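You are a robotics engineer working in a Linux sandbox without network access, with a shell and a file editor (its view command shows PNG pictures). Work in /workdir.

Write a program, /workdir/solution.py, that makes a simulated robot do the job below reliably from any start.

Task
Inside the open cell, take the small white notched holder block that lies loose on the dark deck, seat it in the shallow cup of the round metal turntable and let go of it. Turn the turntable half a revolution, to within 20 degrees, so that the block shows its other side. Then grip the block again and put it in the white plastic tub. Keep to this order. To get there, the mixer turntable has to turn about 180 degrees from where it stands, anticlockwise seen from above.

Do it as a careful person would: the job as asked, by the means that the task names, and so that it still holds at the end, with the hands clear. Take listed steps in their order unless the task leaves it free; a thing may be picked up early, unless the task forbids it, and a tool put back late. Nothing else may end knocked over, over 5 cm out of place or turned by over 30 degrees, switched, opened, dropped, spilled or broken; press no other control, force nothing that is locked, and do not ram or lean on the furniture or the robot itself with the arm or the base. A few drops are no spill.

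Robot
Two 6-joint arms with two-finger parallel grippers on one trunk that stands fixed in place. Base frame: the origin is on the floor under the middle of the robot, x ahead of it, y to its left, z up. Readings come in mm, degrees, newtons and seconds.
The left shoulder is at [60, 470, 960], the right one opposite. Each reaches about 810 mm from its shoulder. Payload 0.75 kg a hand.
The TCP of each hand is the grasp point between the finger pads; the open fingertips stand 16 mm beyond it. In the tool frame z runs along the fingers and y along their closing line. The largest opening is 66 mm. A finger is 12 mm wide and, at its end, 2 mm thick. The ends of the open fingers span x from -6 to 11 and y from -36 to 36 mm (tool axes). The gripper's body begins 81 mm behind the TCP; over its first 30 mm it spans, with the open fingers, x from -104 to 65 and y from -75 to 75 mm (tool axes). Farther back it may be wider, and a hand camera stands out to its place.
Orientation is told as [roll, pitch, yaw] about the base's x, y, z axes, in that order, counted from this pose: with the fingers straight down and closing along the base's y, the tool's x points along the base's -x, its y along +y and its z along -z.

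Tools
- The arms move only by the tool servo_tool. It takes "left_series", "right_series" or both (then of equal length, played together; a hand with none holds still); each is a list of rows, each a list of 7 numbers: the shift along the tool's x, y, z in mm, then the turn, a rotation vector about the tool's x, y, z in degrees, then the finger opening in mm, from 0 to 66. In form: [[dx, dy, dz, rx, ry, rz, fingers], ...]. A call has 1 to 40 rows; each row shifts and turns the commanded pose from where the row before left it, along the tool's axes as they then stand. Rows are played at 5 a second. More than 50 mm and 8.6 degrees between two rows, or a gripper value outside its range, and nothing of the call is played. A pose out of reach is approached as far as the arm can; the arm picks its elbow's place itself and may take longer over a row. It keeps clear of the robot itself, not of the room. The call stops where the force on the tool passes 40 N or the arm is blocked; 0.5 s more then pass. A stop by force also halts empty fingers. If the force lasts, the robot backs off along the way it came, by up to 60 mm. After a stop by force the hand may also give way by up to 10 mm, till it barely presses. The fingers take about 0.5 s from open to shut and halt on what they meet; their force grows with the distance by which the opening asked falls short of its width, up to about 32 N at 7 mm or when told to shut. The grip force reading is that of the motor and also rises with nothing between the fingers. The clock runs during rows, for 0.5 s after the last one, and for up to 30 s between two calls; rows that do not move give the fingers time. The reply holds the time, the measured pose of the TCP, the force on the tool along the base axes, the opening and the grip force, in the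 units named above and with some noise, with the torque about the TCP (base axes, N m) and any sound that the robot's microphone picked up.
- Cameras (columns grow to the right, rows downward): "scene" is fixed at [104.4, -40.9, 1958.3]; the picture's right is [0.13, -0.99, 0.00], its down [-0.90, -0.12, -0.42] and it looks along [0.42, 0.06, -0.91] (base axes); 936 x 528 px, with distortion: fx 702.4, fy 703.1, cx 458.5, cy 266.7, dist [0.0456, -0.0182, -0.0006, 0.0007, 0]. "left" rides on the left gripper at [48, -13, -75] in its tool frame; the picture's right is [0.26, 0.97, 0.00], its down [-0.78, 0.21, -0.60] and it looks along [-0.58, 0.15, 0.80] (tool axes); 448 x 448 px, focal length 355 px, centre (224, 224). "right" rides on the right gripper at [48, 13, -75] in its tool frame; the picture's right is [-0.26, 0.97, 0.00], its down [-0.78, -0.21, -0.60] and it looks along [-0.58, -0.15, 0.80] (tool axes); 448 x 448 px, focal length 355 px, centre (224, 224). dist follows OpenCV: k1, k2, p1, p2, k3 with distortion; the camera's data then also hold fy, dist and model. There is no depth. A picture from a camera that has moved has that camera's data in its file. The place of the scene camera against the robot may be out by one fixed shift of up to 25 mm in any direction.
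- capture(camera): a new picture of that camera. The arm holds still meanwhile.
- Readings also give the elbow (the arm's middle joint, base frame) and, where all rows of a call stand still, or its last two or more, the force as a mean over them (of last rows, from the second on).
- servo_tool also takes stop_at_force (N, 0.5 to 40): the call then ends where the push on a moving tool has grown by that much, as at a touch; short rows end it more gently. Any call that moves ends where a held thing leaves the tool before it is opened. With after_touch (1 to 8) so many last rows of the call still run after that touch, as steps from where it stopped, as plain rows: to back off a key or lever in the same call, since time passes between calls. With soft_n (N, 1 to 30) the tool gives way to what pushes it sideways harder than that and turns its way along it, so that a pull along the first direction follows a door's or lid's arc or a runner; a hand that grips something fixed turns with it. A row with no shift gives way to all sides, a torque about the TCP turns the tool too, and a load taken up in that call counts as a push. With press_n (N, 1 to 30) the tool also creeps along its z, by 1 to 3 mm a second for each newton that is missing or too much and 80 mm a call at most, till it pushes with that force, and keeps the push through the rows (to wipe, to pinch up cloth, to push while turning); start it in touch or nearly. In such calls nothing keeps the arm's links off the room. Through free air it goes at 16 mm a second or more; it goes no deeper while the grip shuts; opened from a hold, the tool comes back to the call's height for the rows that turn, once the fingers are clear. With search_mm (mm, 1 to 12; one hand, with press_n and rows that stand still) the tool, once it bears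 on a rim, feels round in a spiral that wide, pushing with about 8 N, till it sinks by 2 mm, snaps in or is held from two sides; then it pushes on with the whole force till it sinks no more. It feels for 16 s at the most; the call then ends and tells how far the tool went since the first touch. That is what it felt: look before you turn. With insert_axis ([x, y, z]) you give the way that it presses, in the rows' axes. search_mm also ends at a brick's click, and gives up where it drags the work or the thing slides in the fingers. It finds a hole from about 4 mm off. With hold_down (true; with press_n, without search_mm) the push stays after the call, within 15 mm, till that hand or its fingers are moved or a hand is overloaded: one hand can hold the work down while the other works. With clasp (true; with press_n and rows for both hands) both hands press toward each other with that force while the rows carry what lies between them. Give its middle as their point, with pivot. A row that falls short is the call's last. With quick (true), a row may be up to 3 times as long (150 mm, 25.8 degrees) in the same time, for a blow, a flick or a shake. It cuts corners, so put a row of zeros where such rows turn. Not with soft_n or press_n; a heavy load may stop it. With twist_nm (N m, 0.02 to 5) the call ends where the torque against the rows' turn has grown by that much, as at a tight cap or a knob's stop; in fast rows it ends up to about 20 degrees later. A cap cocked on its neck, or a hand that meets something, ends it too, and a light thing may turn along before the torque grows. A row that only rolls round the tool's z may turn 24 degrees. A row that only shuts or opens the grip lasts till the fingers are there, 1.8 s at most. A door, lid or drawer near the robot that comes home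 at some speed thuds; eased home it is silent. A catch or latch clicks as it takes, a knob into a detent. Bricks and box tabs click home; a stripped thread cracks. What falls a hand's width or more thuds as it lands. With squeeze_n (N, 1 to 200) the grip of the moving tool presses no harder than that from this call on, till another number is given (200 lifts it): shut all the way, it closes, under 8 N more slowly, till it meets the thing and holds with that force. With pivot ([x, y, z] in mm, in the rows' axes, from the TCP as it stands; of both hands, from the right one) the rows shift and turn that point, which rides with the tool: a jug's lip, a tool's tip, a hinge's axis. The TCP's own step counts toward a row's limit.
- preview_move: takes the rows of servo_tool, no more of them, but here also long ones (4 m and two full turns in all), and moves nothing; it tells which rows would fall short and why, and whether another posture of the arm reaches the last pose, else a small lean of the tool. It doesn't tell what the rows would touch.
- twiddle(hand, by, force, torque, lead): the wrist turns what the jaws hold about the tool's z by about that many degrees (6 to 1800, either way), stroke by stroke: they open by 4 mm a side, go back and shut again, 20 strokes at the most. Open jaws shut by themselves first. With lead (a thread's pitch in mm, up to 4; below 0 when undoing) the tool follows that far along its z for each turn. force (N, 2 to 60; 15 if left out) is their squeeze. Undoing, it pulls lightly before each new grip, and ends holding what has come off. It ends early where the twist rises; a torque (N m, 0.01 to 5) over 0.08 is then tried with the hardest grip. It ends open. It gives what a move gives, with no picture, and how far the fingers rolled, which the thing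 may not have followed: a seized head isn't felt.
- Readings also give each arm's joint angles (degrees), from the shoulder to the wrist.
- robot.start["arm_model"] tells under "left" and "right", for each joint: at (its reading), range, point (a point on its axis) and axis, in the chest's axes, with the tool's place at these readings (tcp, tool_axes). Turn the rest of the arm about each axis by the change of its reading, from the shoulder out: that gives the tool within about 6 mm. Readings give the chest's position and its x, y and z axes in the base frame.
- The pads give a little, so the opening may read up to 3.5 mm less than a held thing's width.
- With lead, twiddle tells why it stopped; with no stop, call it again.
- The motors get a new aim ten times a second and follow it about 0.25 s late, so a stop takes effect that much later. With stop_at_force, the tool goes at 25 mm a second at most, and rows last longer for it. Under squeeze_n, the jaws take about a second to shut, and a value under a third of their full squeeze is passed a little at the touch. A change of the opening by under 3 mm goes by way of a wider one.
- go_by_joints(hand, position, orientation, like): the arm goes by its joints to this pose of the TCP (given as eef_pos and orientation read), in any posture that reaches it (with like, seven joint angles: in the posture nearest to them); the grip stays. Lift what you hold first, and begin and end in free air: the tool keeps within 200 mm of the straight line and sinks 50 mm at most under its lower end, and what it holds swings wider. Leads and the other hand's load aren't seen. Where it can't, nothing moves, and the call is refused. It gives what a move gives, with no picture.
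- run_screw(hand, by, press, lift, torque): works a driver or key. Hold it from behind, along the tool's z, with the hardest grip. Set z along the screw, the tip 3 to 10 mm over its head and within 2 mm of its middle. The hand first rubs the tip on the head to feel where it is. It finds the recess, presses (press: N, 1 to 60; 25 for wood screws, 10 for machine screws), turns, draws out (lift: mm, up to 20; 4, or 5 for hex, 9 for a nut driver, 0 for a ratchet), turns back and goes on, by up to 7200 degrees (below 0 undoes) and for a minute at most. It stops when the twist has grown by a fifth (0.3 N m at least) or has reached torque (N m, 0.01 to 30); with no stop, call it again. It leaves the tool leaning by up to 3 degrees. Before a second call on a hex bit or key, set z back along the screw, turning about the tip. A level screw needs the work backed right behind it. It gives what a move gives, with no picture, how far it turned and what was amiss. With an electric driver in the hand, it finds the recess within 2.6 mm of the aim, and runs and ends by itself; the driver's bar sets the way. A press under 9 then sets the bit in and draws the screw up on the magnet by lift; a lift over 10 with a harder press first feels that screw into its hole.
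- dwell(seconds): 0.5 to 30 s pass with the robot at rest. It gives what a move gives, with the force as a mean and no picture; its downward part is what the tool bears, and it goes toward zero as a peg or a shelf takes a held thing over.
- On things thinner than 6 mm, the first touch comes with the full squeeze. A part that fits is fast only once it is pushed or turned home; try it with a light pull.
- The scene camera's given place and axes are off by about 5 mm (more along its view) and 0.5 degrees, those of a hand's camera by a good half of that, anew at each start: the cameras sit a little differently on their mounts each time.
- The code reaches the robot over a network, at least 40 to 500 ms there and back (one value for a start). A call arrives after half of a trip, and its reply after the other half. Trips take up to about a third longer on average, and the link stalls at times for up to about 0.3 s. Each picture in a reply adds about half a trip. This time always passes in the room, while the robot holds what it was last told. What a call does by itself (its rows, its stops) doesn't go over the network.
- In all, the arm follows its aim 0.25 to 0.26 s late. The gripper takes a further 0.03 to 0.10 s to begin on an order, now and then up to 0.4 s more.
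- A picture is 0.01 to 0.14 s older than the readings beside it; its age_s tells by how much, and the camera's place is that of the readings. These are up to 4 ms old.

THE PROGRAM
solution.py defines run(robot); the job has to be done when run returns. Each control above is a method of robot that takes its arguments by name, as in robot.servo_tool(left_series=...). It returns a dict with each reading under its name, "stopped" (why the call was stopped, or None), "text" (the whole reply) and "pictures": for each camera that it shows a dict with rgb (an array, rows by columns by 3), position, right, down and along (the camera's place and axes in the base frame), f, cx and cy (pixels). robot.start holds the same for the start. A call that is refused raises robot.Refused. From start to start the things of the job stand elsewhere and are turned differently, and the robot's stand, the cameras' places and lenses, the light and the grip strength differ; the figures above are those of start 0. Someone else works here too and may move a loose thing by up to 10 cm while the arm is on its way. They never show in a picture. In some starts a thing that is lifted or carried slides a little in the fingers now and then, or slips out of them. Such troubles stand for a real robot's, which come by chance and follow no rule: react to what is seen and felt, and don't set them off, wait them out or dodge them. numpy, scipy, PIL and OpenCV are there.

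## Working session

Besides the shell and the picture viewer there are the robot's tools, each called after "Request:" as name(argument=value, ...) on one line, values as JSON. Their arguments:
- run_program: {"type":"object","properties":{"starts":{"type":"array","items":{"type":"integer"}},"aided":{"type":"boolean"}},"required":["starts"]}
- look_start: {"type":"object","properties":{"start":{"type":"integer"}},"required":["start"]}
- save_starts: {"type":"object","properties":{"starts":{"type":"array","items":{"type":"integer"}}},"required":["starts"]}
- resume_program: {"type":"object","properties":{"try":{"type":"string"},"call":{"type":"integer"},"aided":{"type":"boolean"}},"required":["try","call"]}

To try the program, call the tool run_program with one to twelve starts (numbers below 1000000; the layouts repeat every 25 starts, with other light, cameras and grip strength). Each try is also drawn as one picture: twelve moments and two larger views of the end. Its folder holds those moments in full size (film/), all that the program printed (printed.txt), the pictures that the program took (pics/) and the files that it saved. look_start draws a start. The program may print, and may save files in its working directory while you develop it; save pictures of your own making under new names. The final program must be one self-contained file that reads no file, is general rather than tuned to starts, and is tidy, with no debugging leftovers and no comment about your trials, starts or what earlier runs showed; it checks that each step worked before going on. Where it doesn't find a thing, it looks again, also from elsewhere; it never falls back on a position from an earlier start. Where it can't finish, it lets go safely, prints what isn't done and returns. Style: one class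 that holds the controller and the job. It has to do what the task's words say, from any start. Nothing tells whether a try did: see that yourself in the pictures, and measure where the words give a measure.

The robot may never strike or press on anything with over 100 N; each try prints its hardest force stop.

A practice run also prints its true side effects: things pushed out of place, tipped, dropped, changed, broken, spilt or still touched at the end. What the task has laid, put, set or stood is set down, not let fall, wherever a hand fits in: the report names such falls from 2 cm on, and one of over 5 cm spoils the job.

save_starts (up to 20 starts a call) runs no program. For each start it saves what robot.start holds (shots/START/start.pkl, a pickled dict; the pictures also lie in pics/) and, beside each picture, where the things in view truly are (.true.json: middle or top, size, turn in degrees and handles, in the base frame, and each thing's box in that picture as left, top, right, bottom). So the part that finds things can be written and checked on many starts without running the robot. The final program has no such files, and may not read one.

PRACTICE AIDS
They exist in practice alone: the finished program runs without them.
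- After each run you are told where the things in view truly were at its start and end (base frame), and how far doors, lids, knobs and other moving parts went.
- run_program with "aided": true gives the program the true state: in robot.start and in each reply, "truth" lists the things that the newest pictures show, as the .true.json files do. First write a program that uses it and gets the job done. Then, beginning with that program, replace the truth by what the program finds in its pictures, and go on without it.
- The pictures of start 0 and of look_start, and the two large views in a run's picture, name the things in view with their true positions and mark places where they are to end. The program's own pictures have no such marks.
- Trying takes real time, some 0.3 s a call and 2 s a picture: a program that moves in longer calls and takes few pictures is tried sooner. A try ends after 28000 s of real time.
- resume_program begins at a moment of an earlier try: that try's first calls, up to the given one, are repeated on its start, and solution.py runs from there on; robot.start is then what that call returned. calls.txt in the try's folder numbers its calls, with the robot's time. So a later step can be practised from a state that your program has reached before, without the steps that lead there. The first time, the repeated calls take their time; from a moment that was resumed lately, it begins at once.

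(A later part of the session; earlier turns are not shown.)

Request:
run_program(starts=[124,125,127,131,133,135,136,137,138,139,142,148])

```text
start 124: the program ran to its end; ended at 521 s after 133 calls; force stops 0; side effects: none; picture: runs/025_start124/film.png
truly, at the start (base frame, mm): large syringe holder middle [501.0, 248.0, 916.0], turned 43.0 degrees; mixer cup top [592.0, 184.0, 936.0], turned -90.0 degrees; mixer turntable middle [593.0, 184.0, 934.0], turned to -0.0 degrees (shut 0.0, open 360.0); plastic tub middle [483.0, -48.0, 944.0], turned -138.0 degrees; folded wipe middle [512.0, -659.0, 1087.0], its own corners [[474.0, -609.0, 1085.0], [472.0, -611.0, 1086.0], [472.0, -613.0, 1086.0], [475.0, -611.0, 1087.0]], 27% lying open; loading door lock middle [379.0, -353.0, 1294.0], turned to 90.0 degrees (shut 0.0, open 90.0); loading door middle [364.0, -836.0, 1422.0], turned to 0.0 degrees (shut 0.0, open 100.0); loading door handle middle [347.0, -352.0, 1370.0], turned to 0.0 degrees (shut 0.0, open 90.0)
truly, at the end (base frame, mm): large syringe holder middle [516.0, -60.0, 933.0], turned -48.0 degrees; mixer cup top [592.0, 184.0, 936.0], turned 92.0 degrees; mixer turntable middle [593.0, 184.0, 934.0], turned to 181.8 degrees (shut 0.0, open 360.0); plastic tub middle [481.0, -50.0, 944.0], turned -137.0 degrees; folded wipe middle [512.0, -659.0, 1087.0], its own corners [[474.0, -609.0, 1085.0], [472.0, -611.0, 1086.0], [472.0, -613.0, 1086.0], [475.0, -611.0, 1087.0]], 27% lying open; loading door lock middle [379.0, -353.0, 1294.0], turned to 90.0 degrees (shut 0.0, open 90.0); loading door middle [364.0, -836.0, 1422.0], turned to 0.0 degrees (shut 0.0, open 100.0); loading door handle middle [347.0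, -352.0, 1370.0], turned to 0.0 degrees (shut 0.0, open 90.0)
truly, parts that move: mixer turntable turns from 0 (shut) to 360 (open) degrees: -0 at the start, -0.4 to 181.9 on the way, 181.8 at the end; loading door lock turns from 0 (shut) to 90 (open) degrees: 90 at the start, 90 to 90 on the way, 90 at the end; loading door turns from 0 (shut) to 100 (open) degrees: 0 at the start, 0 to 0 on the way, 0 at the end; loading door handle turns from 0 (shut) to 90 (open) degrees: 0 at the start, 0 to 0 on the way, 0 at the end
Done: find the turntable and the tub.
Done: seat the block in the cup.
The turntable has turned by 89 degrees.
The turntable has turned by 182 degrees.
Done: turn the turntable by half a revolution.
Trying again: the block has slipped out of the fingers.
Trying again: the block has slipped out of the fingers.
Done: put the block in the tub.
t=521 calls=134 cpu=212

start 125: the program ran to its end; ended at 523 s after 159 calls; force stops 3, the hardest at 40 N; side effects: none; picture: runs/025_start125/film.png
truly, at the start (base frame, mm): large syringe holder middle [501.0, 220.0, 916.0], turned -158.0 degrees; mixer cup top [592.0, 134.0, 936.0], turned -90.0 degrees; mixer turntable middle [593.0, 134.0, 934.0], turned to -0.0 degrees (shut 0.0, open 360.0); plastic tub middle [553.0, -162.0, 944.0], turned -11.0 degrees; folded wipe middle [512.0, -709.0, 1087.0], its own corners [[474.0, -659.0, 1085.0], [472.0, -661.0, 1086.0], [472.0, -663.0, 1086.0], [475.0, -661.0, 1087.0]], 27% lying open; loading door lock middle [379.0, -403.0, 1294.0], turned to 90.0 degrees (shut 0.0, open 90.0); loading door middle [364.0, -886.0, 1422.0], turned to 0.0 degrees (shut 0.0, open 100.0)
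truly, at the end (base frame, mm): large syringe holder middle [558.0, -155.0, 920.0], turned 77.0 degrees; mixer cup top [592.0, 134.0, 936.0], turned 87.0 degrees; mixer turntable middle [593.0, 134.0, 934.0], turned to 177.0 degrees (shut 0.0, open 360.0); plastic tub middle [553.0, -162.0, 944.0], turned -11.0 degrees; loading door lock middle [379.0, -403.0, 1294.0], turned to 90.0 degrees (shut 0.0, open 90.0)
truly, parts that move: mixer turntable turns from 0 (shut) to 360 (open) degrees: -0 at the start, -0 to 177 on the way, 177 at the end; loading door lock turns from 0 (shut) to 90 (open) degrees: 90 at the start, 90 to 90 on the way, 90 at the end; loading door turns from 0 (shut) to 100 (open) degrees: 0 at the start, 0 to 0 on the way, 0 at the end
Done: find the turntable and the tub.
Trying again: the block is not where it was.
Trying again: the hand does not settle at the cup.
Done: seat the block in the cup.
The turntable has turned by 92 degrees.
The turntable has turned by 177 degrees.
Done: turn the turntable by half a revolution.
Trying again: the block has slipped out of the fingers.
Done: put the block in the tub.
t=523 calls=160 cpu=225

start 127: the program ran to its end; ended at 343 s after 107 calls; force stops 0; side effects: none; picture: runs/025_start127/film.png
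truly, at the start (base frame, mm): large syringe holder middle [437.0, 194.0, 916.0], turned 55.0 degrees; mixer cup top [592.0, 184.0, 936.0], turned -90.0 degrees; mixer turntable middle [593.0, 184.0, 934.0], turned to -0.0 degrees (shut 0.0, open 360.0); plastic tub middle [570.0, -161.0, 944.0], turned 161.0 degrees; folded wipe middle [512.0, -659.0, 1087.0], its own corners [[474.0, -609.0, 1085.0], [472.0, -611.0, 1086.0], [472.0, -613.0, 1086.0], [475.0, -611.0, 1087.0]], 27% lying open; loading door lock middle [379.0, -353.0, 1294.0], turned to 90.0 degrees (shut 0.0, open 90.0); loading door middle [364.0, -836.0, 1422.0], turned to 0.0 degrees (shut 0.0, open 100.0); loading door handle middle [347.0, -352.0, 1370.0], turned to 0.0 degrees (shut 0.0, open 90.0)
truly, at the end (base frame, mm): large syringe holder middle [555.0, -152.0, 933.0], turned -166.0 degrees; mixer cup top [592.0, 184.0, 936.0], turned 88.0 degrees; mixer turntable middle [593.0, 184.0, 934.0], turned to 178.3 degrees (shut 0.0, open 360.0); plastic tub middle [570.0, -161.0, 944.0], turned 161.0 degrees; loading door lock middle [379.0, -353.0, 1294.0], turned to 90.0 degrees (shut 0.0, open 90.0); loading door handle middle [347.0, -352.0, 1370.0], turned to 0.0 degrees (shut 0.0, open 90.0)
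truly, parts that move: mixer turntable turns from 0 (shut) to 360 (open) degrees: -0 at the start, -2 to 178.3 on the way, 178.3 at the end; loading door lock turns from 0 (shut) to 90 (open) degrees: 90 at the start, 90 to 90 on the way, 90 at the end; loading door turns from 0 (shut) to 100 (open) degrees: 0 at the start, 0 to 0 on the way, 0 at the end; loading door handle turns from 0 (shut) to 90 (open) degrees: 0 at the start, 0 to 0 on the way, 0 at the end
Done: find the turntable and the tub.
Done: seat the block in the cup.
The turntable has turned by 86 degrees.
The turntable has turned by 175 degrees.
Done: turn the turntable by half a revolution.
Done: put the block in the tub.
t=343 calls=108 cpu=114

start 131: the program ran to its end; ended at 345 s after 99 calls; force stops 0; side effects: none; picture: runs/025_start131/film.png
truly, at the start (base frame, mm): large syringe holder middle [463.0, 197.0, 916.0], turned -108.0 degrees; mixer cup top [592.0, 184.0, 936.0], turned -90.0 degrees; mixer turntable middle [593.0, 184.0, 934.0], turned to -0.0 degrees (shut 0.0, open 360.0); plastic tub middle [462.0, -63.0, 944.0], turned 92.0 degrees; folded wipe middle [512.0, -659.0, 1087.0], its own corners [[474.0, -609.0, 1085.0], [472.0, -611.0, 1086.0], [472.0, -613.0, 1086.0], [475.0, -611.0, 1087.0]], 27% lying open; bottle holder middle [545.0, -662.0, 1270.0], turned -90.0 degrees; loading door lock middle [379.0, -353.0, 1294.0], turned to 90.0 degrees (shut 0.0, open 90.0); loading door middle [364.0, -836.0, 1422.0], turned to 0.0 degrees (shut 0.0, open 100.0); loading door handle middle [347.0, -352.0, 1370.0], turned to 0.0 degrees (shut 0.0, open 90.0)
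truly, at the end (base frame, mm): large syringe holder middle [478.0, -71.0, 920.0], turned 112.0 degrees; mixer cup top [592.0, 184.0, 936.0], turned 92.0 degrees; mixer turntable middle [593.0, 184.0, 934.0], turned to 182.5 degrees (shut 0.0, open 360.0); plastic tub middle [462.0, -63.0, 944.0], turned 92.0 degrees; folded wipe middle [512.0, -659.0, 1087.0], its own corners [[474.0, -609.0, 1085.0], [472.0, -611.0, 1086.0], [472.0, -613.0, 1086.0], [475.0, -611.0, 1087.0]], 27% lying open; bottle holder middle [545.0, -662.0, 1270.0], turned -90.0 degrees; loading door lock middle [379.0, -353.0, 1294.0], turned to 90.0 degrees (shut 0.0, open 90.0); loading door middle [364.0, -836.0, 1422.0], turned to 0.0 degrees (shut 0.0, open 100.0); loading door handle middle [347.0, -352.0, 1370.0], turned to 0.0 degrees (shut 0.0, open 90.0); left hatch lock middle [98.0, 733.0, 1150.0], turned to 0.0 degrees (shut 0.0, open 90.0)
truly, parts that move: mixer turntable turns from 0 (shut) to 360 (open) degrees: -0 at the start, -0 to 182.5 on the way, 182.5 at the end; loading door lock turns from 0 (shut) to 90 (open) degrees: 90 at the start, 90 to 90 on the way, 90 at the end; loading door turns from 0 (shut) to 100 (open) degrees: 0 at the start, 0 to 0 on the way, 0 at the end; loading door handle turns from 0 (shut) to 90 (open) degrees: 0 at the start, 0 to 0 on the way, 0 at the end; left hatch lock turns from 0 (shut) to 90 (open) degrees: 0 at the start, 0 to 0 on the way, 0 at the end
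Done: find the turntable and the tub.
Trying again: the block is not where it was.
Done: seat the block in the cup.
The turntable has turned by 92 degrees.
The turntable has turned by 182 degrees.
Done: turn the turntable by half a revolution.
Done: put the block in the tub.
t=345 calls=100 cpu=146

start 133: the program ran to its end; ended at 349 s after 105 calls; force stops 0; side effects: none; picture: runs/025_start133/film.png
truly, at the start (base frame, mm): large syringe holder middle [395.0, 253.0, 916.0], turned -134.0 degrees; mixer cup top [542.0, 134.0, 936.0], turned -90.0 degrees; mixer turntable middle [543.0, 134.0, 934.0], turned to -0.0 degrees (shut 0.0, open 360.0); plastic tub middle [413.0, -140.0, 944.0], turned 160.0 degrees; folded wipe middle [462.0, -709.0, 1087.0], its own corners [[424.0, -659.0, 1085.0], [422.0, -661.0, 1086.0], [422.0, -663.0, 1086.0], [425.0, -661.0, 1087.0]], 27% lying open; loading door lock middle [329.0, -403.0, 1294.0], turned to 90.0 degrees (shut 0.0, open 90.0); loading door handle middle [297.0, -402.0, 1370.0], turned to 0.0 degrees (shut 0.0, open 90.0); loading door middle [314.0, -886.0, 1422.0], turned to 0.0 degrees (shut 0.0, open 100.0)
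truly, at the end (base frame, mm): large syringe holder middle [420.0, -145.0, 920.0], turned 71.0 degrees; mixer cup top [542.0, 134.0, 936.0], turned 89.0 degrees; mixer turntable middle [543.0, 134.0, 934.0], turned to 179.3 degrees (shut 0.0, open 360.0); plastic tub middle [411.0, -144.0, 944.0], turned 163.0 degrees; loading door lock middle [329.0, -403.0, 1294.0], turned to 90.0 degrees (shut 0.0, open 90.0); loading door handle middle [297.0, -402.0, 1370.0], turned to 0.0 degrees (shut 0.0, open 90.0)
truly, parts that move: mixer turntable turns from 0 (shut) to 360 (open) degrees: -0 at the start, -0.7 to 179.3 on the way, 179.3 at the end; loading door lock turns from 0 (shut) to 90 (open) degrees: 90 at the start, 90 to 90 on the way, 90 at the end; loading door handle turns from 0 (shut) to 90 (open) degrees: 0 at the start, 0 to 0 on the way, 0 at the end; loading door turns from 0 (shut) to 100 (open) degrees: 0 at the start, 0 to 0 on the way, 0 at the end
Done: find the turntable and the tub.
Done: seat the block in the cup.
The turntable has turned by 87 degrees.
The turntable has turned by 179 degrees.
Done: turn the turntable by half a revolution.
Done: put the block in the tub.
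t=349 calls=106 cpu=114

start 135: the program ran to its end; ended at 374 s after 112 calls; force stops 0; side effects: none; picture: runs/025_start135/film.png
truly, at the start (base frame, mm): large syringe holder middle [521.0, 201.0, 916.0], turned -32.0 degrees; mixer cup top [642.0, 134.0, 936.0], turned -90.0 degrees; mixer turntable middle [643.0, 134.0, 934.0], turned to -0.0 degrees (shut 0.0, open 360.0); plastic tub middle [662.0, -231.0, 944.0], turned -12.0 degrees; loading door lock middle [429.0, -403.0, 1294.0], turned to 90.0 degrees (shut 0.0, open 90.0); loading door handle middle [397.0, -402.0, 1370.0], turned to 0.0 degrees (shut 0.0, open 90.0); folded wipe middle [562.0, -709.0, 1087.0], its own corners [[524.0, -659.0, 1085.0], [522.0, -661.0, 1086.0], [522.0, -663.0, 1086.0], [525.0, -661.0, 1087.0]], 27% lying open; loading door middle [414.0, -886.0, 1422.0], turned to 0.0 degrees (shut 0.0, open 100.0)
truly, at the end (base frame, mm): large syringe holder middle [642.0, -221.0, 933.0], turned -163.0 degrees; mixer cup top [642.0, 134.0, 936.0], turned 87.0 degrees; mixer turntable middle [643.0, 134.0, 934.0], turned to 177.1 degrees (shut 0.0, open 360.0); plastic tub middle [662.0, -234.0, 944.0], turned -11.0 degrees; loading door lock middle [429.0, -403.0, 1294.0], turned to 90.0 degrees (shut 0.0, open 90.0); loading door handle middle [397.0, -402.0, 1370.0], turned to 0.0 degrees (shut 0.0, open 90.0)
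truly, parts that move: mixer turntable turns from 0 (shut) to 360 (open) degrees: -0 at the start, -0 to 177.1 on the way, 177.1 at the end; loading door lock turns from 0 (shut) to 90 (open) degrees: 90 at the start, 90 to 90 on the way, 90 at the end; loading door handle turns from 0 (shut) to 90 (open) degrees: 0 at the start, 0 to 0 on the way, 0 at the end; loading door turns from 0 (shut) to 100 (open) degrees: 0 at the start, 0 to 0 on the way, 0 at the end
Done: find the turntable and the tub.
Trying again: the block is not where it was.
Done: seat the block in the cup.
The turntable has turned by 90 degrees.
The turntable has turned by 177 degrees.
Done: turn the turntable by half a revolution.
Done: put the block in the tub.
t=374 calls=113 cpu=109

start 136: the program ran to its end; ended at 383 s after 110 calls; force stops 0; side effects: none; picture: runs/025_start136/film.png
truly, at the start (base frame, mm): large syringe holder middle [458.0, 409.0, 916.0], turned 29.0 degrees; mixer cup top [592.0, 184.0, 936.0], turned -90.0 degrees; mixer turntable middle [593.0, 184.0, 934.0], turned to -0.0 degrees (shut 0.0, open 360.0); plastic tub middle [551.0, -111.0, 944.0], turned -117.0 degrees; folded wipe middle [512.0, -659.0, 1087.0], its own corners [[474.0, -609.0, 1085.0], [472.0, -611.0, 1086.0], [472.0, -613.0, 1086.0], [475.0, -611.0, 1087.0]], 27% lying open; loading door lock middle [379.0, -353.0, 1294.0], turned to 90.0 degrees (shut 0.0, open 90.0); loading door middle [364.0, -836.0, 1422.0], turned to 0.0 degrees (shut 0.0, open 100.0); loading door handle middle [347.0, -352.0, 1370.0], turned to 0.0 degrees (shut 0.0, open 90.0)
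truly, at the end (base frame, mm): large syringe holder middle [566.0, -93.0, 920.0], turned 133.0 degrees; mixer cup top [592.0, 184.0, 936.0], turned 89.0 degrees; mixer turntable middle [593.0, 184.0, 934.0], turned to 179.5 degrees (shut 0.0, open 360.0); plastic tub middle [552.0, -110.0, 944.0], turned -117.0 degrees; loading door lock middle [379.0, -353.0, 1294.0], turned to 90.0 degrees (shut 0.0, open 90.0); loading door handle middle [347.0, -352.0, 1370.0], turned to 0.0 degrees (shut 0.0, open 90.0)
truly, parts that move: mixer turntable turns from 0 (shut) to 360 (open) degrees: -0 at the start, -0.5 to 179.5 on the way, 179.5 at the end; loading door lock turns from 0 (shut) to 90 (open) degrees: 90 at the start, 90 to 90 on the way, 90 at the end; loading door turns from 0 (shut) to 100 (open) degrees: 0 at the start, 0 to 0 on the way, 0 at the end; loading door handle turns from 0 (shut) to 90 (open) degrees: 0 at the start, 0 to 0 on the way, 0 at the end
Done: find the turntable and the tub.
Done: seat the block in the cup.
The turntable has turned by 87 degrees.
The turntable has turned by 178 degrees.
Done: turn the turntable by half a revolution.
Done: put the block in the tub.
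t=383 calls=111 cpu=110

start 137: the program ran to its end; ended at 389 s after 113 calls; force stops 0; side effects: none; picture: runs/025_start137/film.png
truly, at the start (base frame, mm): large syringe holder middle [484.0, 87.0, 916.0], turned 24.0 degrees; mixer cup top [592.0, 84.0, 936.0], turned -90.0 degrees; mixer turntable middle [593.0, 84.0, 934.0], turned to -0.0 degrees (shut 0.0, open 360.0); plastic tub middle [655.0, -58.0, 944.0], turned 98.0 degrees; loading door lock middle [379.0, -453.0, 1294.0], turned to 90.0 degrees (shut 0.0, open 90.0); loading door handle middle [347.0, -452.0, 1370.0], turned to 0.0 degrees (shut 0.0, open 90.0); folded wipe middle [512.0, -759.0, 1087.0], its own corners [[474.0, -709.0, 1085.0], [472.0, -711.0, 1086.0], [472.0, -713.0, 1086.0], [475.0, -711.0, 1087.0]], 27% lying open; loading door middle [364.0, -936.0, 1422.0], turned to 0.0 degrees (shut 0.0, open 100.0)
truly, at the end (base frame, mm): large syringe holder middle [576.0, -106.0, 933.0], turned -161.0 degrees; mixer cup top [592.0, 84.0, 936.0], turned 91.0 degrees; mixer turntable middle [593.0, 84.0, 934.0], turned to 181.5 degrees (shut 0.0, open 360.0); plastic tub middle [577.0, -110.0, 944.0], turned 98.0 degrees; loading door lock middle [379.0, -453.0, 1294.0], turned to 90.0 degrees (shut 0.0, open 90.0); loading door handle middle [347.0, -452.0, 1370.0], turned to 0.0 degrees (shut 0.0, open 90.0)
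truly, parts that move: mixer turntable turns from 0 (shut) to 360 (open) degrees: -0 at the start, -0 to 181.5 on the way, 181.5 at the end; loading door lock turns from 0 (shut) to 90 (open) degrees: 90 at the start, 90 to 90 on the way, 90 at the end; loading door handle turns from 0 (shut) to 90 (open) degrees: 0 at the start, 0 to 0 on the way, 0 at the end; loading door turns from 0 (shut) to 100 (open) degrees: 0 at the start, 0 to 0 on the way, 0 at the end
Done: find the turntable and the tub.
Done: seat the block in the cup.
The turntable has turned by 90 degrees.
The turntable has turned by 182 degrees.
Done: turn the turntable by half a revolution.
Done: put the block in the tub.
t=389 calls=114 cpu=124

start 138: the program ran to its end; ended at 354 s after 116 calls; force stops 0; side effects: none; picture: runs/025_start138/film.png
truly, at the start (base frame, mm): large syringe holder middle [419.0, 203.0, 916.0], turned 59.0 degrees; mixer cup top [592.0, 184.0, 936.0], turned -90.0 degrees; mixer turntable middle [593.0, 184.0, 934.0], turned to -0.0 degrees (shut 0.0, open 360.0); plastic tub middle [703.0, -120.0, 944.0], turned -68.0 degrees; folded wipe middle [512.0, -659.0, 1087.0], its own corners [[474.0, -609.0, 1085.0], [472.0, -611.0, 1086.0], [472.0, -613.0, 1086.0], [475.0, -611.0, 1087.0]], 27% lying open; loading door lock middle [379.0, -353.0, 1294.0], turned to 90.0 degrees (shut 0.0, open 90.0); loading door middle [364.0, -836.0, 1422.0], turned to 0.0 degrees (shut 0.0, open 100.0); loading door handle middle [347.0, -352.0, 1370.0], turned to 0.0 degrees (shut 0.0, open 90.0)
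truly, at the end (base frame, mm): large syringe holder middle [675.0, -108.0, 933.0], turned 17.0 degrees; mixer cup top [592.0, 184.0, 936.0], turned 84.0 degrees; mixer turntable middle [593.0, 184.0, 934.0], turned to 174.4 degrees (shut 0.0, open 360.0); plastic tub middle [703.0, -120.0, 944.0], turned -68.0 degrees; loading door lock middle [379.0, -353.0, 1294.0], turned to 90.0 degrees (shut 0.0, open 90.0); loading door handle middle [347.0, -352.0, 1370.0], turned to 0.0 degrees (shut 0.0, open 90.0)
truly, parts that move: mixer turntable turns from 0 (shut) to 360 (open) degrees: -0 at the start, -3.6 to 174.4 on the way, 174.4 at the end; loading door lock turns from 0 (shut) to 90 (open) degrees: 90 at the start, 90 to 90 on the way, 90 at the end; loading door turns from 0 (shut) to 100 (open) degrees: 0 at the start, 0 to 0 on the way, 0 at the end; loading door handle turns from 0 (shut) to 90 (open) degrees: 0 at the start, 0 to 0 on the way, 0 at the end
Done: find the turntable and the tub.
Done: seat the block in the cup.
The turntable has turned by 91 degrees.
The turntable has turned by 178 degrees.
Done: turn the turntable by half a revolution.
Done: put the block in the tub.
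t=354 calls=117 cpu=89

start 139: the program ran to its end; ended at 393 s after 112 calls; force stops 0; side effects: none; picture: runs/025_start139/film.png
truly, at the start (base frame, mm): large syringe holder middle [456.0, 357.0, 916.0], turned 126.0 degrees; mixer cup top [592.0, 134.0, 936.0], turned -90.0 degrees; mixer turntable middle [593.0, 134.0, 934.0], turned to -0.0 degrees (shut 0.0, open 360.0); plastic tub middle [501.0, -185.0, 944.0], turned -105.0 degrees; folded wipe middle [512.0, -709.0, 1087.0], its own corners [[474.0, -659.0, 1085.0], [472.0, -661.0, 1086.0], [472.0, -663.0, 1086.0], [475.0, -661.0, 1087.0]], 27% lying open; loading door lock middle [379.0, -403.0, 1294.0], turned to 90.0 degrees (shut 0.0, open 90.0); bottle holder middle [545.0, -712.0, 1270.0], turned -90.0 degrees; loading door handle middle [347.0, -402.0, 1370.0], turned to 0.0 degrees (shut 0.0, open 90.0); loading door middle [364.0, -886.0, 1422.0], turned to 0.0 degrees (shut 0.0, open 100.0)
truly, at the end (base frame, mm): large syringe holder middle [510.0, -192.0, 920.0], turned -13.0 degrees; mixer cup top [592.0, 134.0, 936.0], turned 92.0 degrees; mixer turntable middle [593.0, 134.0, 934.0], turned to 181.9 degrees (shut 0.0, open 360.0); plastic tub middle [501.0, -185.0, 944.0], turned -105.0 degrees; loading door lock middle [379.0, -403.0, 1294.0], turned to 90.0 degrees (shut 0.0, open 90.0); loading door handle middle [347.0, -402.0, 1370.0], turned to 0.0 degrees (shut 0.0, open 90.0); left hatch lock middle [98.0, 683.0, 1150.0], turned to 0.0 degrees (shut 0.0, open 90.0)
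truly, parts that move: mixer turntable turns from 0 (shut) to 360 (open) degrees: -0 at the start, -0 to 182 on the way, 181.9 at the end; loading door lock turns from 0 (shut) to 90 (open) degrees: 90 at the start, 90 to 90 on the way, 90 at the end; loading door handle turns from 0 (shut) to 90 (open) degrees: 0 at the start, 0 to 0 on the way, 0 at the end; loading door turns from 0 (shut) to 100 (open) degrees: 0 at the start, 0 to 0 on the way, 0 at the end; left hatch lock turns from 0 (shut) to 90 (open) degrees: 0 at the start, 0 to 0 on the way, 0 at the end
Done: find the turntable and the tub.
Done: seat the block in the cup.
The turntable has turned by 92 degrees.
The turntable has turned by 182 degrees.
Done: turn the turntable by half a revolution.
Done: put the block in the tub.
t=393 calls=113 cpu=123

start 142: the program ran to its end; ended at 376 s after 110 calls; force stops 0; side effects: none; picture: runs/025_start142/film.png
truly, at the start (base frame, mm): large syringe holder middle [472.0, 222.0, 916.0], turned -50.0 degrees; mixer cup top [592.0, 84.0, 936.0], turned -90.0 degrees; mixer turntable middle [593.0, 84.0, 934.0], turned to -0.0 degrees (shut 0.0, open 360.0); plastic tub middle [636.0, -102.0, 944.0], turned -161.0 degrees; loading door lock middle [379.0, -453.0, 1294.0], turned to 90.0 degrees (shut 0.0, open 90.0); loading door handle middle [347.0, -452.0, 1370.0], turned to 0.0 degrees (shut 0.0, open 90.0); folded wipe middle [512.0, -759.0, 1087.0], its own corners [[474.0, -709.0, 1085.0], [472.0, -711.0, 1086.0], [472.0, -713.0, 1086.0], [475.0, -711.0, 1087.0]], 27% lying open; loading door middle [364.0, -936.0, 1422.0], turned to 0.0 degrees (shut 0.0, open 100.0)
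truly, at the end (base frame, mm): large syringe holder middle [610.0, -108.0, 933.0], turned -148.0 degrees; mixer cup top [592.0, 84.0, 936.0], turned 94.0 degrees; mixer turntable middle [593.0, 84.0, 934.0], turned to 184.4 degrees (shut 0.0, open 360.0); plastic tub middle [637.0, -105.0, 944.0], turned -160.0 degrees; loading door lock middle [379.0, -453.0, 1294.0], turned to 90.0 degrees (shut 0.0, open 90.0); loading door handle middle [347.0, -452.0, 1370.0], turned to 0.0 degrees (shut 0.0, open 90.0)
truly, parts that move: mixer turntable turns from 0 (shut) to 360 (open) degrees: -0 at the start, -0 to 184.4 on the way, 184.4 at the end; loading door lock turns from 0 (shut) to 90 (open) degrees: 90 at the start, 90 to 90 on the way, 90 at the end; loading door handle turns from 0 (shut) to 90 (open) degrees: 0 at the start, 0 to 0 on the way, 0 at the end; loading door turns from 0 (shut) to 100 (open) degrees: 0 at the start, 0 to 0 on the way, 0 at the end
Done: find the turntable and the tub.
Done: seat the block in the cup.
The turntable has turned by 92 degrees.
The turntable has turned by 184 degrees.
Done: turn the turntable by half a revolution.
Done: put the block in the tub.
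t=376 calls=111 cpu=135

start 148: the program ran to its end; ended at 490 s after 174 calls; force stops 9, the hardest at 40 N; side effects: none; picture: runs/025_start148/film.png
truly, at the start (base frame, mm): large syringe holder middle [512.0, 304.0, 916.0], turned -172.0 degrees; mixer cup top [692.0, 84.0, 936.0], turned -90.0 degrees; mixer turntable middle [693.0, 84.0, 934.0], turned to -0.0 degrees (shut 0.0, open 360.0); plastic tub middle [721.0, -153.0, 944.0], turned -143.0 degrees; loading door lock middle [479.0, -453.0, 1294.0], turned to 90.0 degrees (shut 0.0, open 90.0); loading door handle middle [447.0, -452.0, 1370.0], turned to 0.0 degrees (shut 0.0, open 90.0)
truly, at the end (base frame, mm): large syringe holder middle [705.0, -172.0, 933.0], turned 26.0 degrees; mixer cup top [692.0, 84.0, 936.0], turned 89.0 degrees; mixer turntable middle [693.0, 84.0, 934.0], turned to 179.0 degrees (shut 0.0, open 360.0); plastic tub middle [721.0, -154.0, 944.0], turned -144.0 degrees; loading door lock middle [479.0, -453.0, 1294.0], turned to 90.0 degrees (shut 0.0, open 90.0); loading door handle middle [447.0, -452.0, 1370.0], turned to 0.0 degrees (shut 0.0, open 90.0)
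truly, parts that move: mixer turntable turns from 0 (shut) to 360 (open) degrees: -0 at the start, -0 to 179.1 on the way, 179 at the end; loading door lock turns from 0 (shut) to 90 (open) degrees: 90 at the start, 90 to 90 on the way, 90 at the end; loading door handle turns from 0 (shut) to 90 (open) degrees: 0 at the start, 0 to 0 on the way, 0 at the end
Done: find the turntable and the tub.
Done: seat the block in the cup.
The turntable has turned by 48 degrees.
The turntable has turned by 101 degrees.
Trying again: the arm was stopped: stopped in row 5 (left hand): the force on the tool passed its limit at 40 N (the readings are from after the stop); the commanded pose is now the measured one.
The turntable has turned by 118 degrees.
The turntable has turned by 164 degrees.
The turntable has turned by 179 degrees.
Done: turn the turntable by half a revolution.
Done: put the block in the tub.
t=490 calls=175 cpu=91
```

```bash
cd /workdir; grep -n "STOP\|RECOVER" runs/025_start125/log.txt | cut -c1-130; awk '/PUT/{n++} n==1' runs/025_start125/log.txt | cut -c1-170 | head -32
```

```text
25:   45 #9 RECOVER the block is not where it was
62:  142 #31   STOP stopped in row 4 (left hand): the force on the tool passed its limit at 40 N (the readings are from after the 
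63:  143 #32   STOP stopped in row 2 (left hand): the force on the tool passed its limit at 40 N (the readings are from after the 
70:  147 #36 RECOVER the hand does not settle at the cup
82:  164 #44   STOP stopped in row 7 (left hand): the force on the tool passed its limit at 40 N (the readings are from after the 
214:  418 #133   STOP stopped in row 14 (right hand): the held thing left the tool; the commanded pose is now the measured one
215:  418 #133 RECOVER the block has slipped out of the fingers
  125 #23 PUT ('left', 'cup', 2)
  125 #24   look left | block 0.92/0.8/0 | block@left [-15.    0.1   5.2] yaw 179 tilt 161 missed []
  125 #24   plan_put ('left', 'cup', array([0., 0., 1.]), '') cost 1.8 [-20  71  74   0  -1 -79   4] 0s
  133 #25   drive l 16 q [ 34.  31.  59.  -1.  60. 166.] dq [-0.2  0.1  0.3  0.1  0.1 -0.3] d [ 0.   2.  -3.3] at [ 564.  135. 1013.] F [-8.  6. -7.] w 34.0
  133 #26   look left | block 0.86/0.8/8 cup 0.86/0.4/0 | block@left [-16.2   0.1   9.5] yaw 179 tilt 170 missed []
  133 #26   plan_put ('left', 'cup', array([0., 0., 1.]), '') cost 12.5 [-20  71  74   0  -1 -79   4] 0s
  137 #27   drive l 16 q [ 35.  44.  34.  -4.  82. 168.] dq [ 0.1  0.7  0.1 -0.  -0.2  0. ] d [ 0.2 -1.5 -7.7] at [ 569.  126. 1012.] F [ 26. -20.   9.] w 34.0
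  137 #28   look left | block 0.93/0.8/2 cup 0.91/0.3/1 | block@left [-16.3   0.    9.6] yaw 180 tilt 170 missed []
  137 #28   plan_put ('left', 'cup', array([0., 0., 1.]), '') cost 13.0 [-20  71  74   0  -1 -79   4] 0s
  140 #29   drive l 16 q [ 35.  43.  32.  -4.  83. 168.] dq [-0.  -0.  -1.1  0.1  1.   0.2] d [-0.8  0.4  6. ] at [ 568.  127. 1025.] F [-21.  15. -11.] w 34.0
  140 #30   look left | block 0.94/0.8/1 cup 0.93/0.4/3 | block@left [-16.2   0.    9.6] yaw 180 tilt 170 missed []
  140 #30   plan_put ('left', 'cup', array([0., 0., 1.]), '') cost 12.8 [-20  71  74   0  -1 -79   4] 0s
  142 #31   STOP stopped in row 4 (left hand): the force on the tool passed its limit at 40 N (the readings are from after the stop); the commanded pose is now the measur
  143 #32   STOP stopped in row 2 (left hand): the force on the tool passed its limit at 40 N (the readings are from after the stop); the commanded pose is now the measur
  145 #33   drive l 16 q [ 35.  43.  33.  -4.  82. 168.] dq [-0.1 -0.4 -0.7  0.   0.1 -0.2] d [1.3 0.5 8.8] at [ 570.  127. 1028.] F [ 18. -14.   8.] w 34.0
  145 #34   look left | block 0.96/0.8/1 cup 0.93/0.4/0 | block@left [-16.2   0.    9.6] yaw 180 tilt 170 missed []
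  145 #34   plan_put ('left', 'cup', array([0., 0., 1.]), '') cost 12.7 [-20  71  74   0  -1 -79   4] 0s
  147 #35   drive l 16 q [ 35.  43.  35.  -4.  81. 168.] dq [ 0.1  0.1  1.7  0.2 -0.8  0.2] d [ -1.5  -0.9 -10.4] at [ 568.  126. 1009.] F [ 29. -21.   8.] w 34.0
  147 #36   look left | block 0.94/0.8/1 cup 0.88/0.3/1 | block@left [-16.2   0.    9.6] yaw 180 tilt 170 missed []
  147 #36   plan_put ('left', 'cup', array([0., 0., 1.]), '') cost 12.8 [-20  71  74   0  -1 -79   4] 0s
  147 #36 RECOVER the hand does not settle at the cup
  147 #36 LOCATE cup
  152 #37   drive l 16 q [ 39.  24.  59. -19.  62. 119.] dq [-0.   0.2 -0.2 -0.2  0.1  0.3] d [ 0.8  0.1 -0.9] at [ 555.  144. 1092.] F [ 17. -14.   8.] w 34.0
  152 #38   look left | block 0.93/0.8/0 cup 0.78/0.3/1 | block@left [-16.3  -0.    9.6] yaw 180 tilt 170 missed []
```

```bash
cd /workdir && grep "plan_stroke\|STOP\|drive l 6" runs/025_start148/log.txt runs/024_start73/log.txt -h | awk '/plan_stroke/{p=$0;next} {if(p)print p; p=""; print}' | cut -c1-100
```

```text
  100 #33   plan_stroke 90.0 cost 20.7 [-54 -78 -81  10 -84] 0s
  116 #39   drive l 6 q [ 39.  51.  48. -54.  52.  82.] dq [ 0.1 -0.1 -0.3  0.7  0.1  0.1] d [-0.6 -
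  140 #47   plan_stroke 66.1268994190514 cost 14.4 [ 19  70  84 -16 -44] 0s
  162 #58   drive l 6 q [ 39.  52.  48. -28.  26.  28.] dq [-0.2  0.   0.2 -0.1  0.1 -0.4] d [ 1.   
  186 #66   plan_stroke 79.10816997522119 cost 17.8 [ 19  31  85  26 -61] 0s
  203 #78   STOP stopped in row 4 (left hand): the force on the tool passed its limit at 40 N (the r
  205 #79   STOP stopped in row 5 (left hand): the force on the tool passed its limit at 40 N (the r
  206 #80   STOP stopped in row 5 (left hand): the force on the tool passed its limit at 40 N (the r
  208 #81   STOP stopped in row 5 (left hand): the force on the tool passed its limit at 40 N (the r
  210 #82   STOP stopped in row 5 (left hand): the force on the tool passed its limit at 40 N (the r
  211 #83   STOP stopped in row 5 (left hand): the force on the tool passed its limit at 40 N (the r
  212 #84   STOP stopped in row 4 (left hand): the force on the tool passed its limit at 40 N (the r
  214 #85   STOP stopped in row 4 (left hand): the force on the tool passed its limit at 40 N (the r
  215 #86   STOP stopped in row 5 (left hand): the force on the tool passed its limit at 40 N (the r
  239 #94   plan_stroke 61.98024381863149 cost 14.0 [-54 -66 -84  -1 -42] 0s
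  255 #100   drive l 6 q [ 39.  51.  48. -57.  53.  85.] dq [-0.3 -0.1 -0.2  0.  -0.6  0.7] d [3.1 1
  280 #108   plan_stroke 15.640590732739668 cost 6.0 [ 14  63  79  10 100] 0s
  291 #114   drive l 6 q [ 32.  46.  56.  28.  29. -49.] dq [-0.2 -0.2  0.5 -0.1 -0.3 -0.5] d [ 0.8 
  160 #54   plan_stroke 90.0 cost 20.2 [-54 -15 -84  -7 -78] 0s
  179 #60   drive l 6 q [ 40.  52.  48. -57.  54.  85.] dq [ 0.  -0.1 -0.   0.2 -0.2  0.4] d [ 0.1 -
  205 #68   plan_stroke 65.09604935291526 cost 15.5 [ 15  92  79  68 -33] 0s
  225 #75   drive l 6 q [ 40.  51.  48. -32.  29.  25.] dq [-0.2 -0.1  0.3 -0.6 -0.5 -0.9] d [2.1 2.
  252 #85   plan_stroke 71.92133181819914 cost 16.6 [-55 -43 -84   3 -56] 0s
  270 #91   drive l 6 q [ 40.  51.  49. -58.  53.  84.] dq [ 0.  -0.3  0.1 -0.2 -0.6 -0.1] d [ 0.6 -
  299 #100   plan_stroke 20.809502247144735 cost 6.3 [-53  53 -73   4  61] 0s
  313 #106   drive l 6 q [  36.   49.   51.  -46.   44. -113.] dq [-0.2  0.3 -0.8  0.4 -0.4  0.5] d 
```

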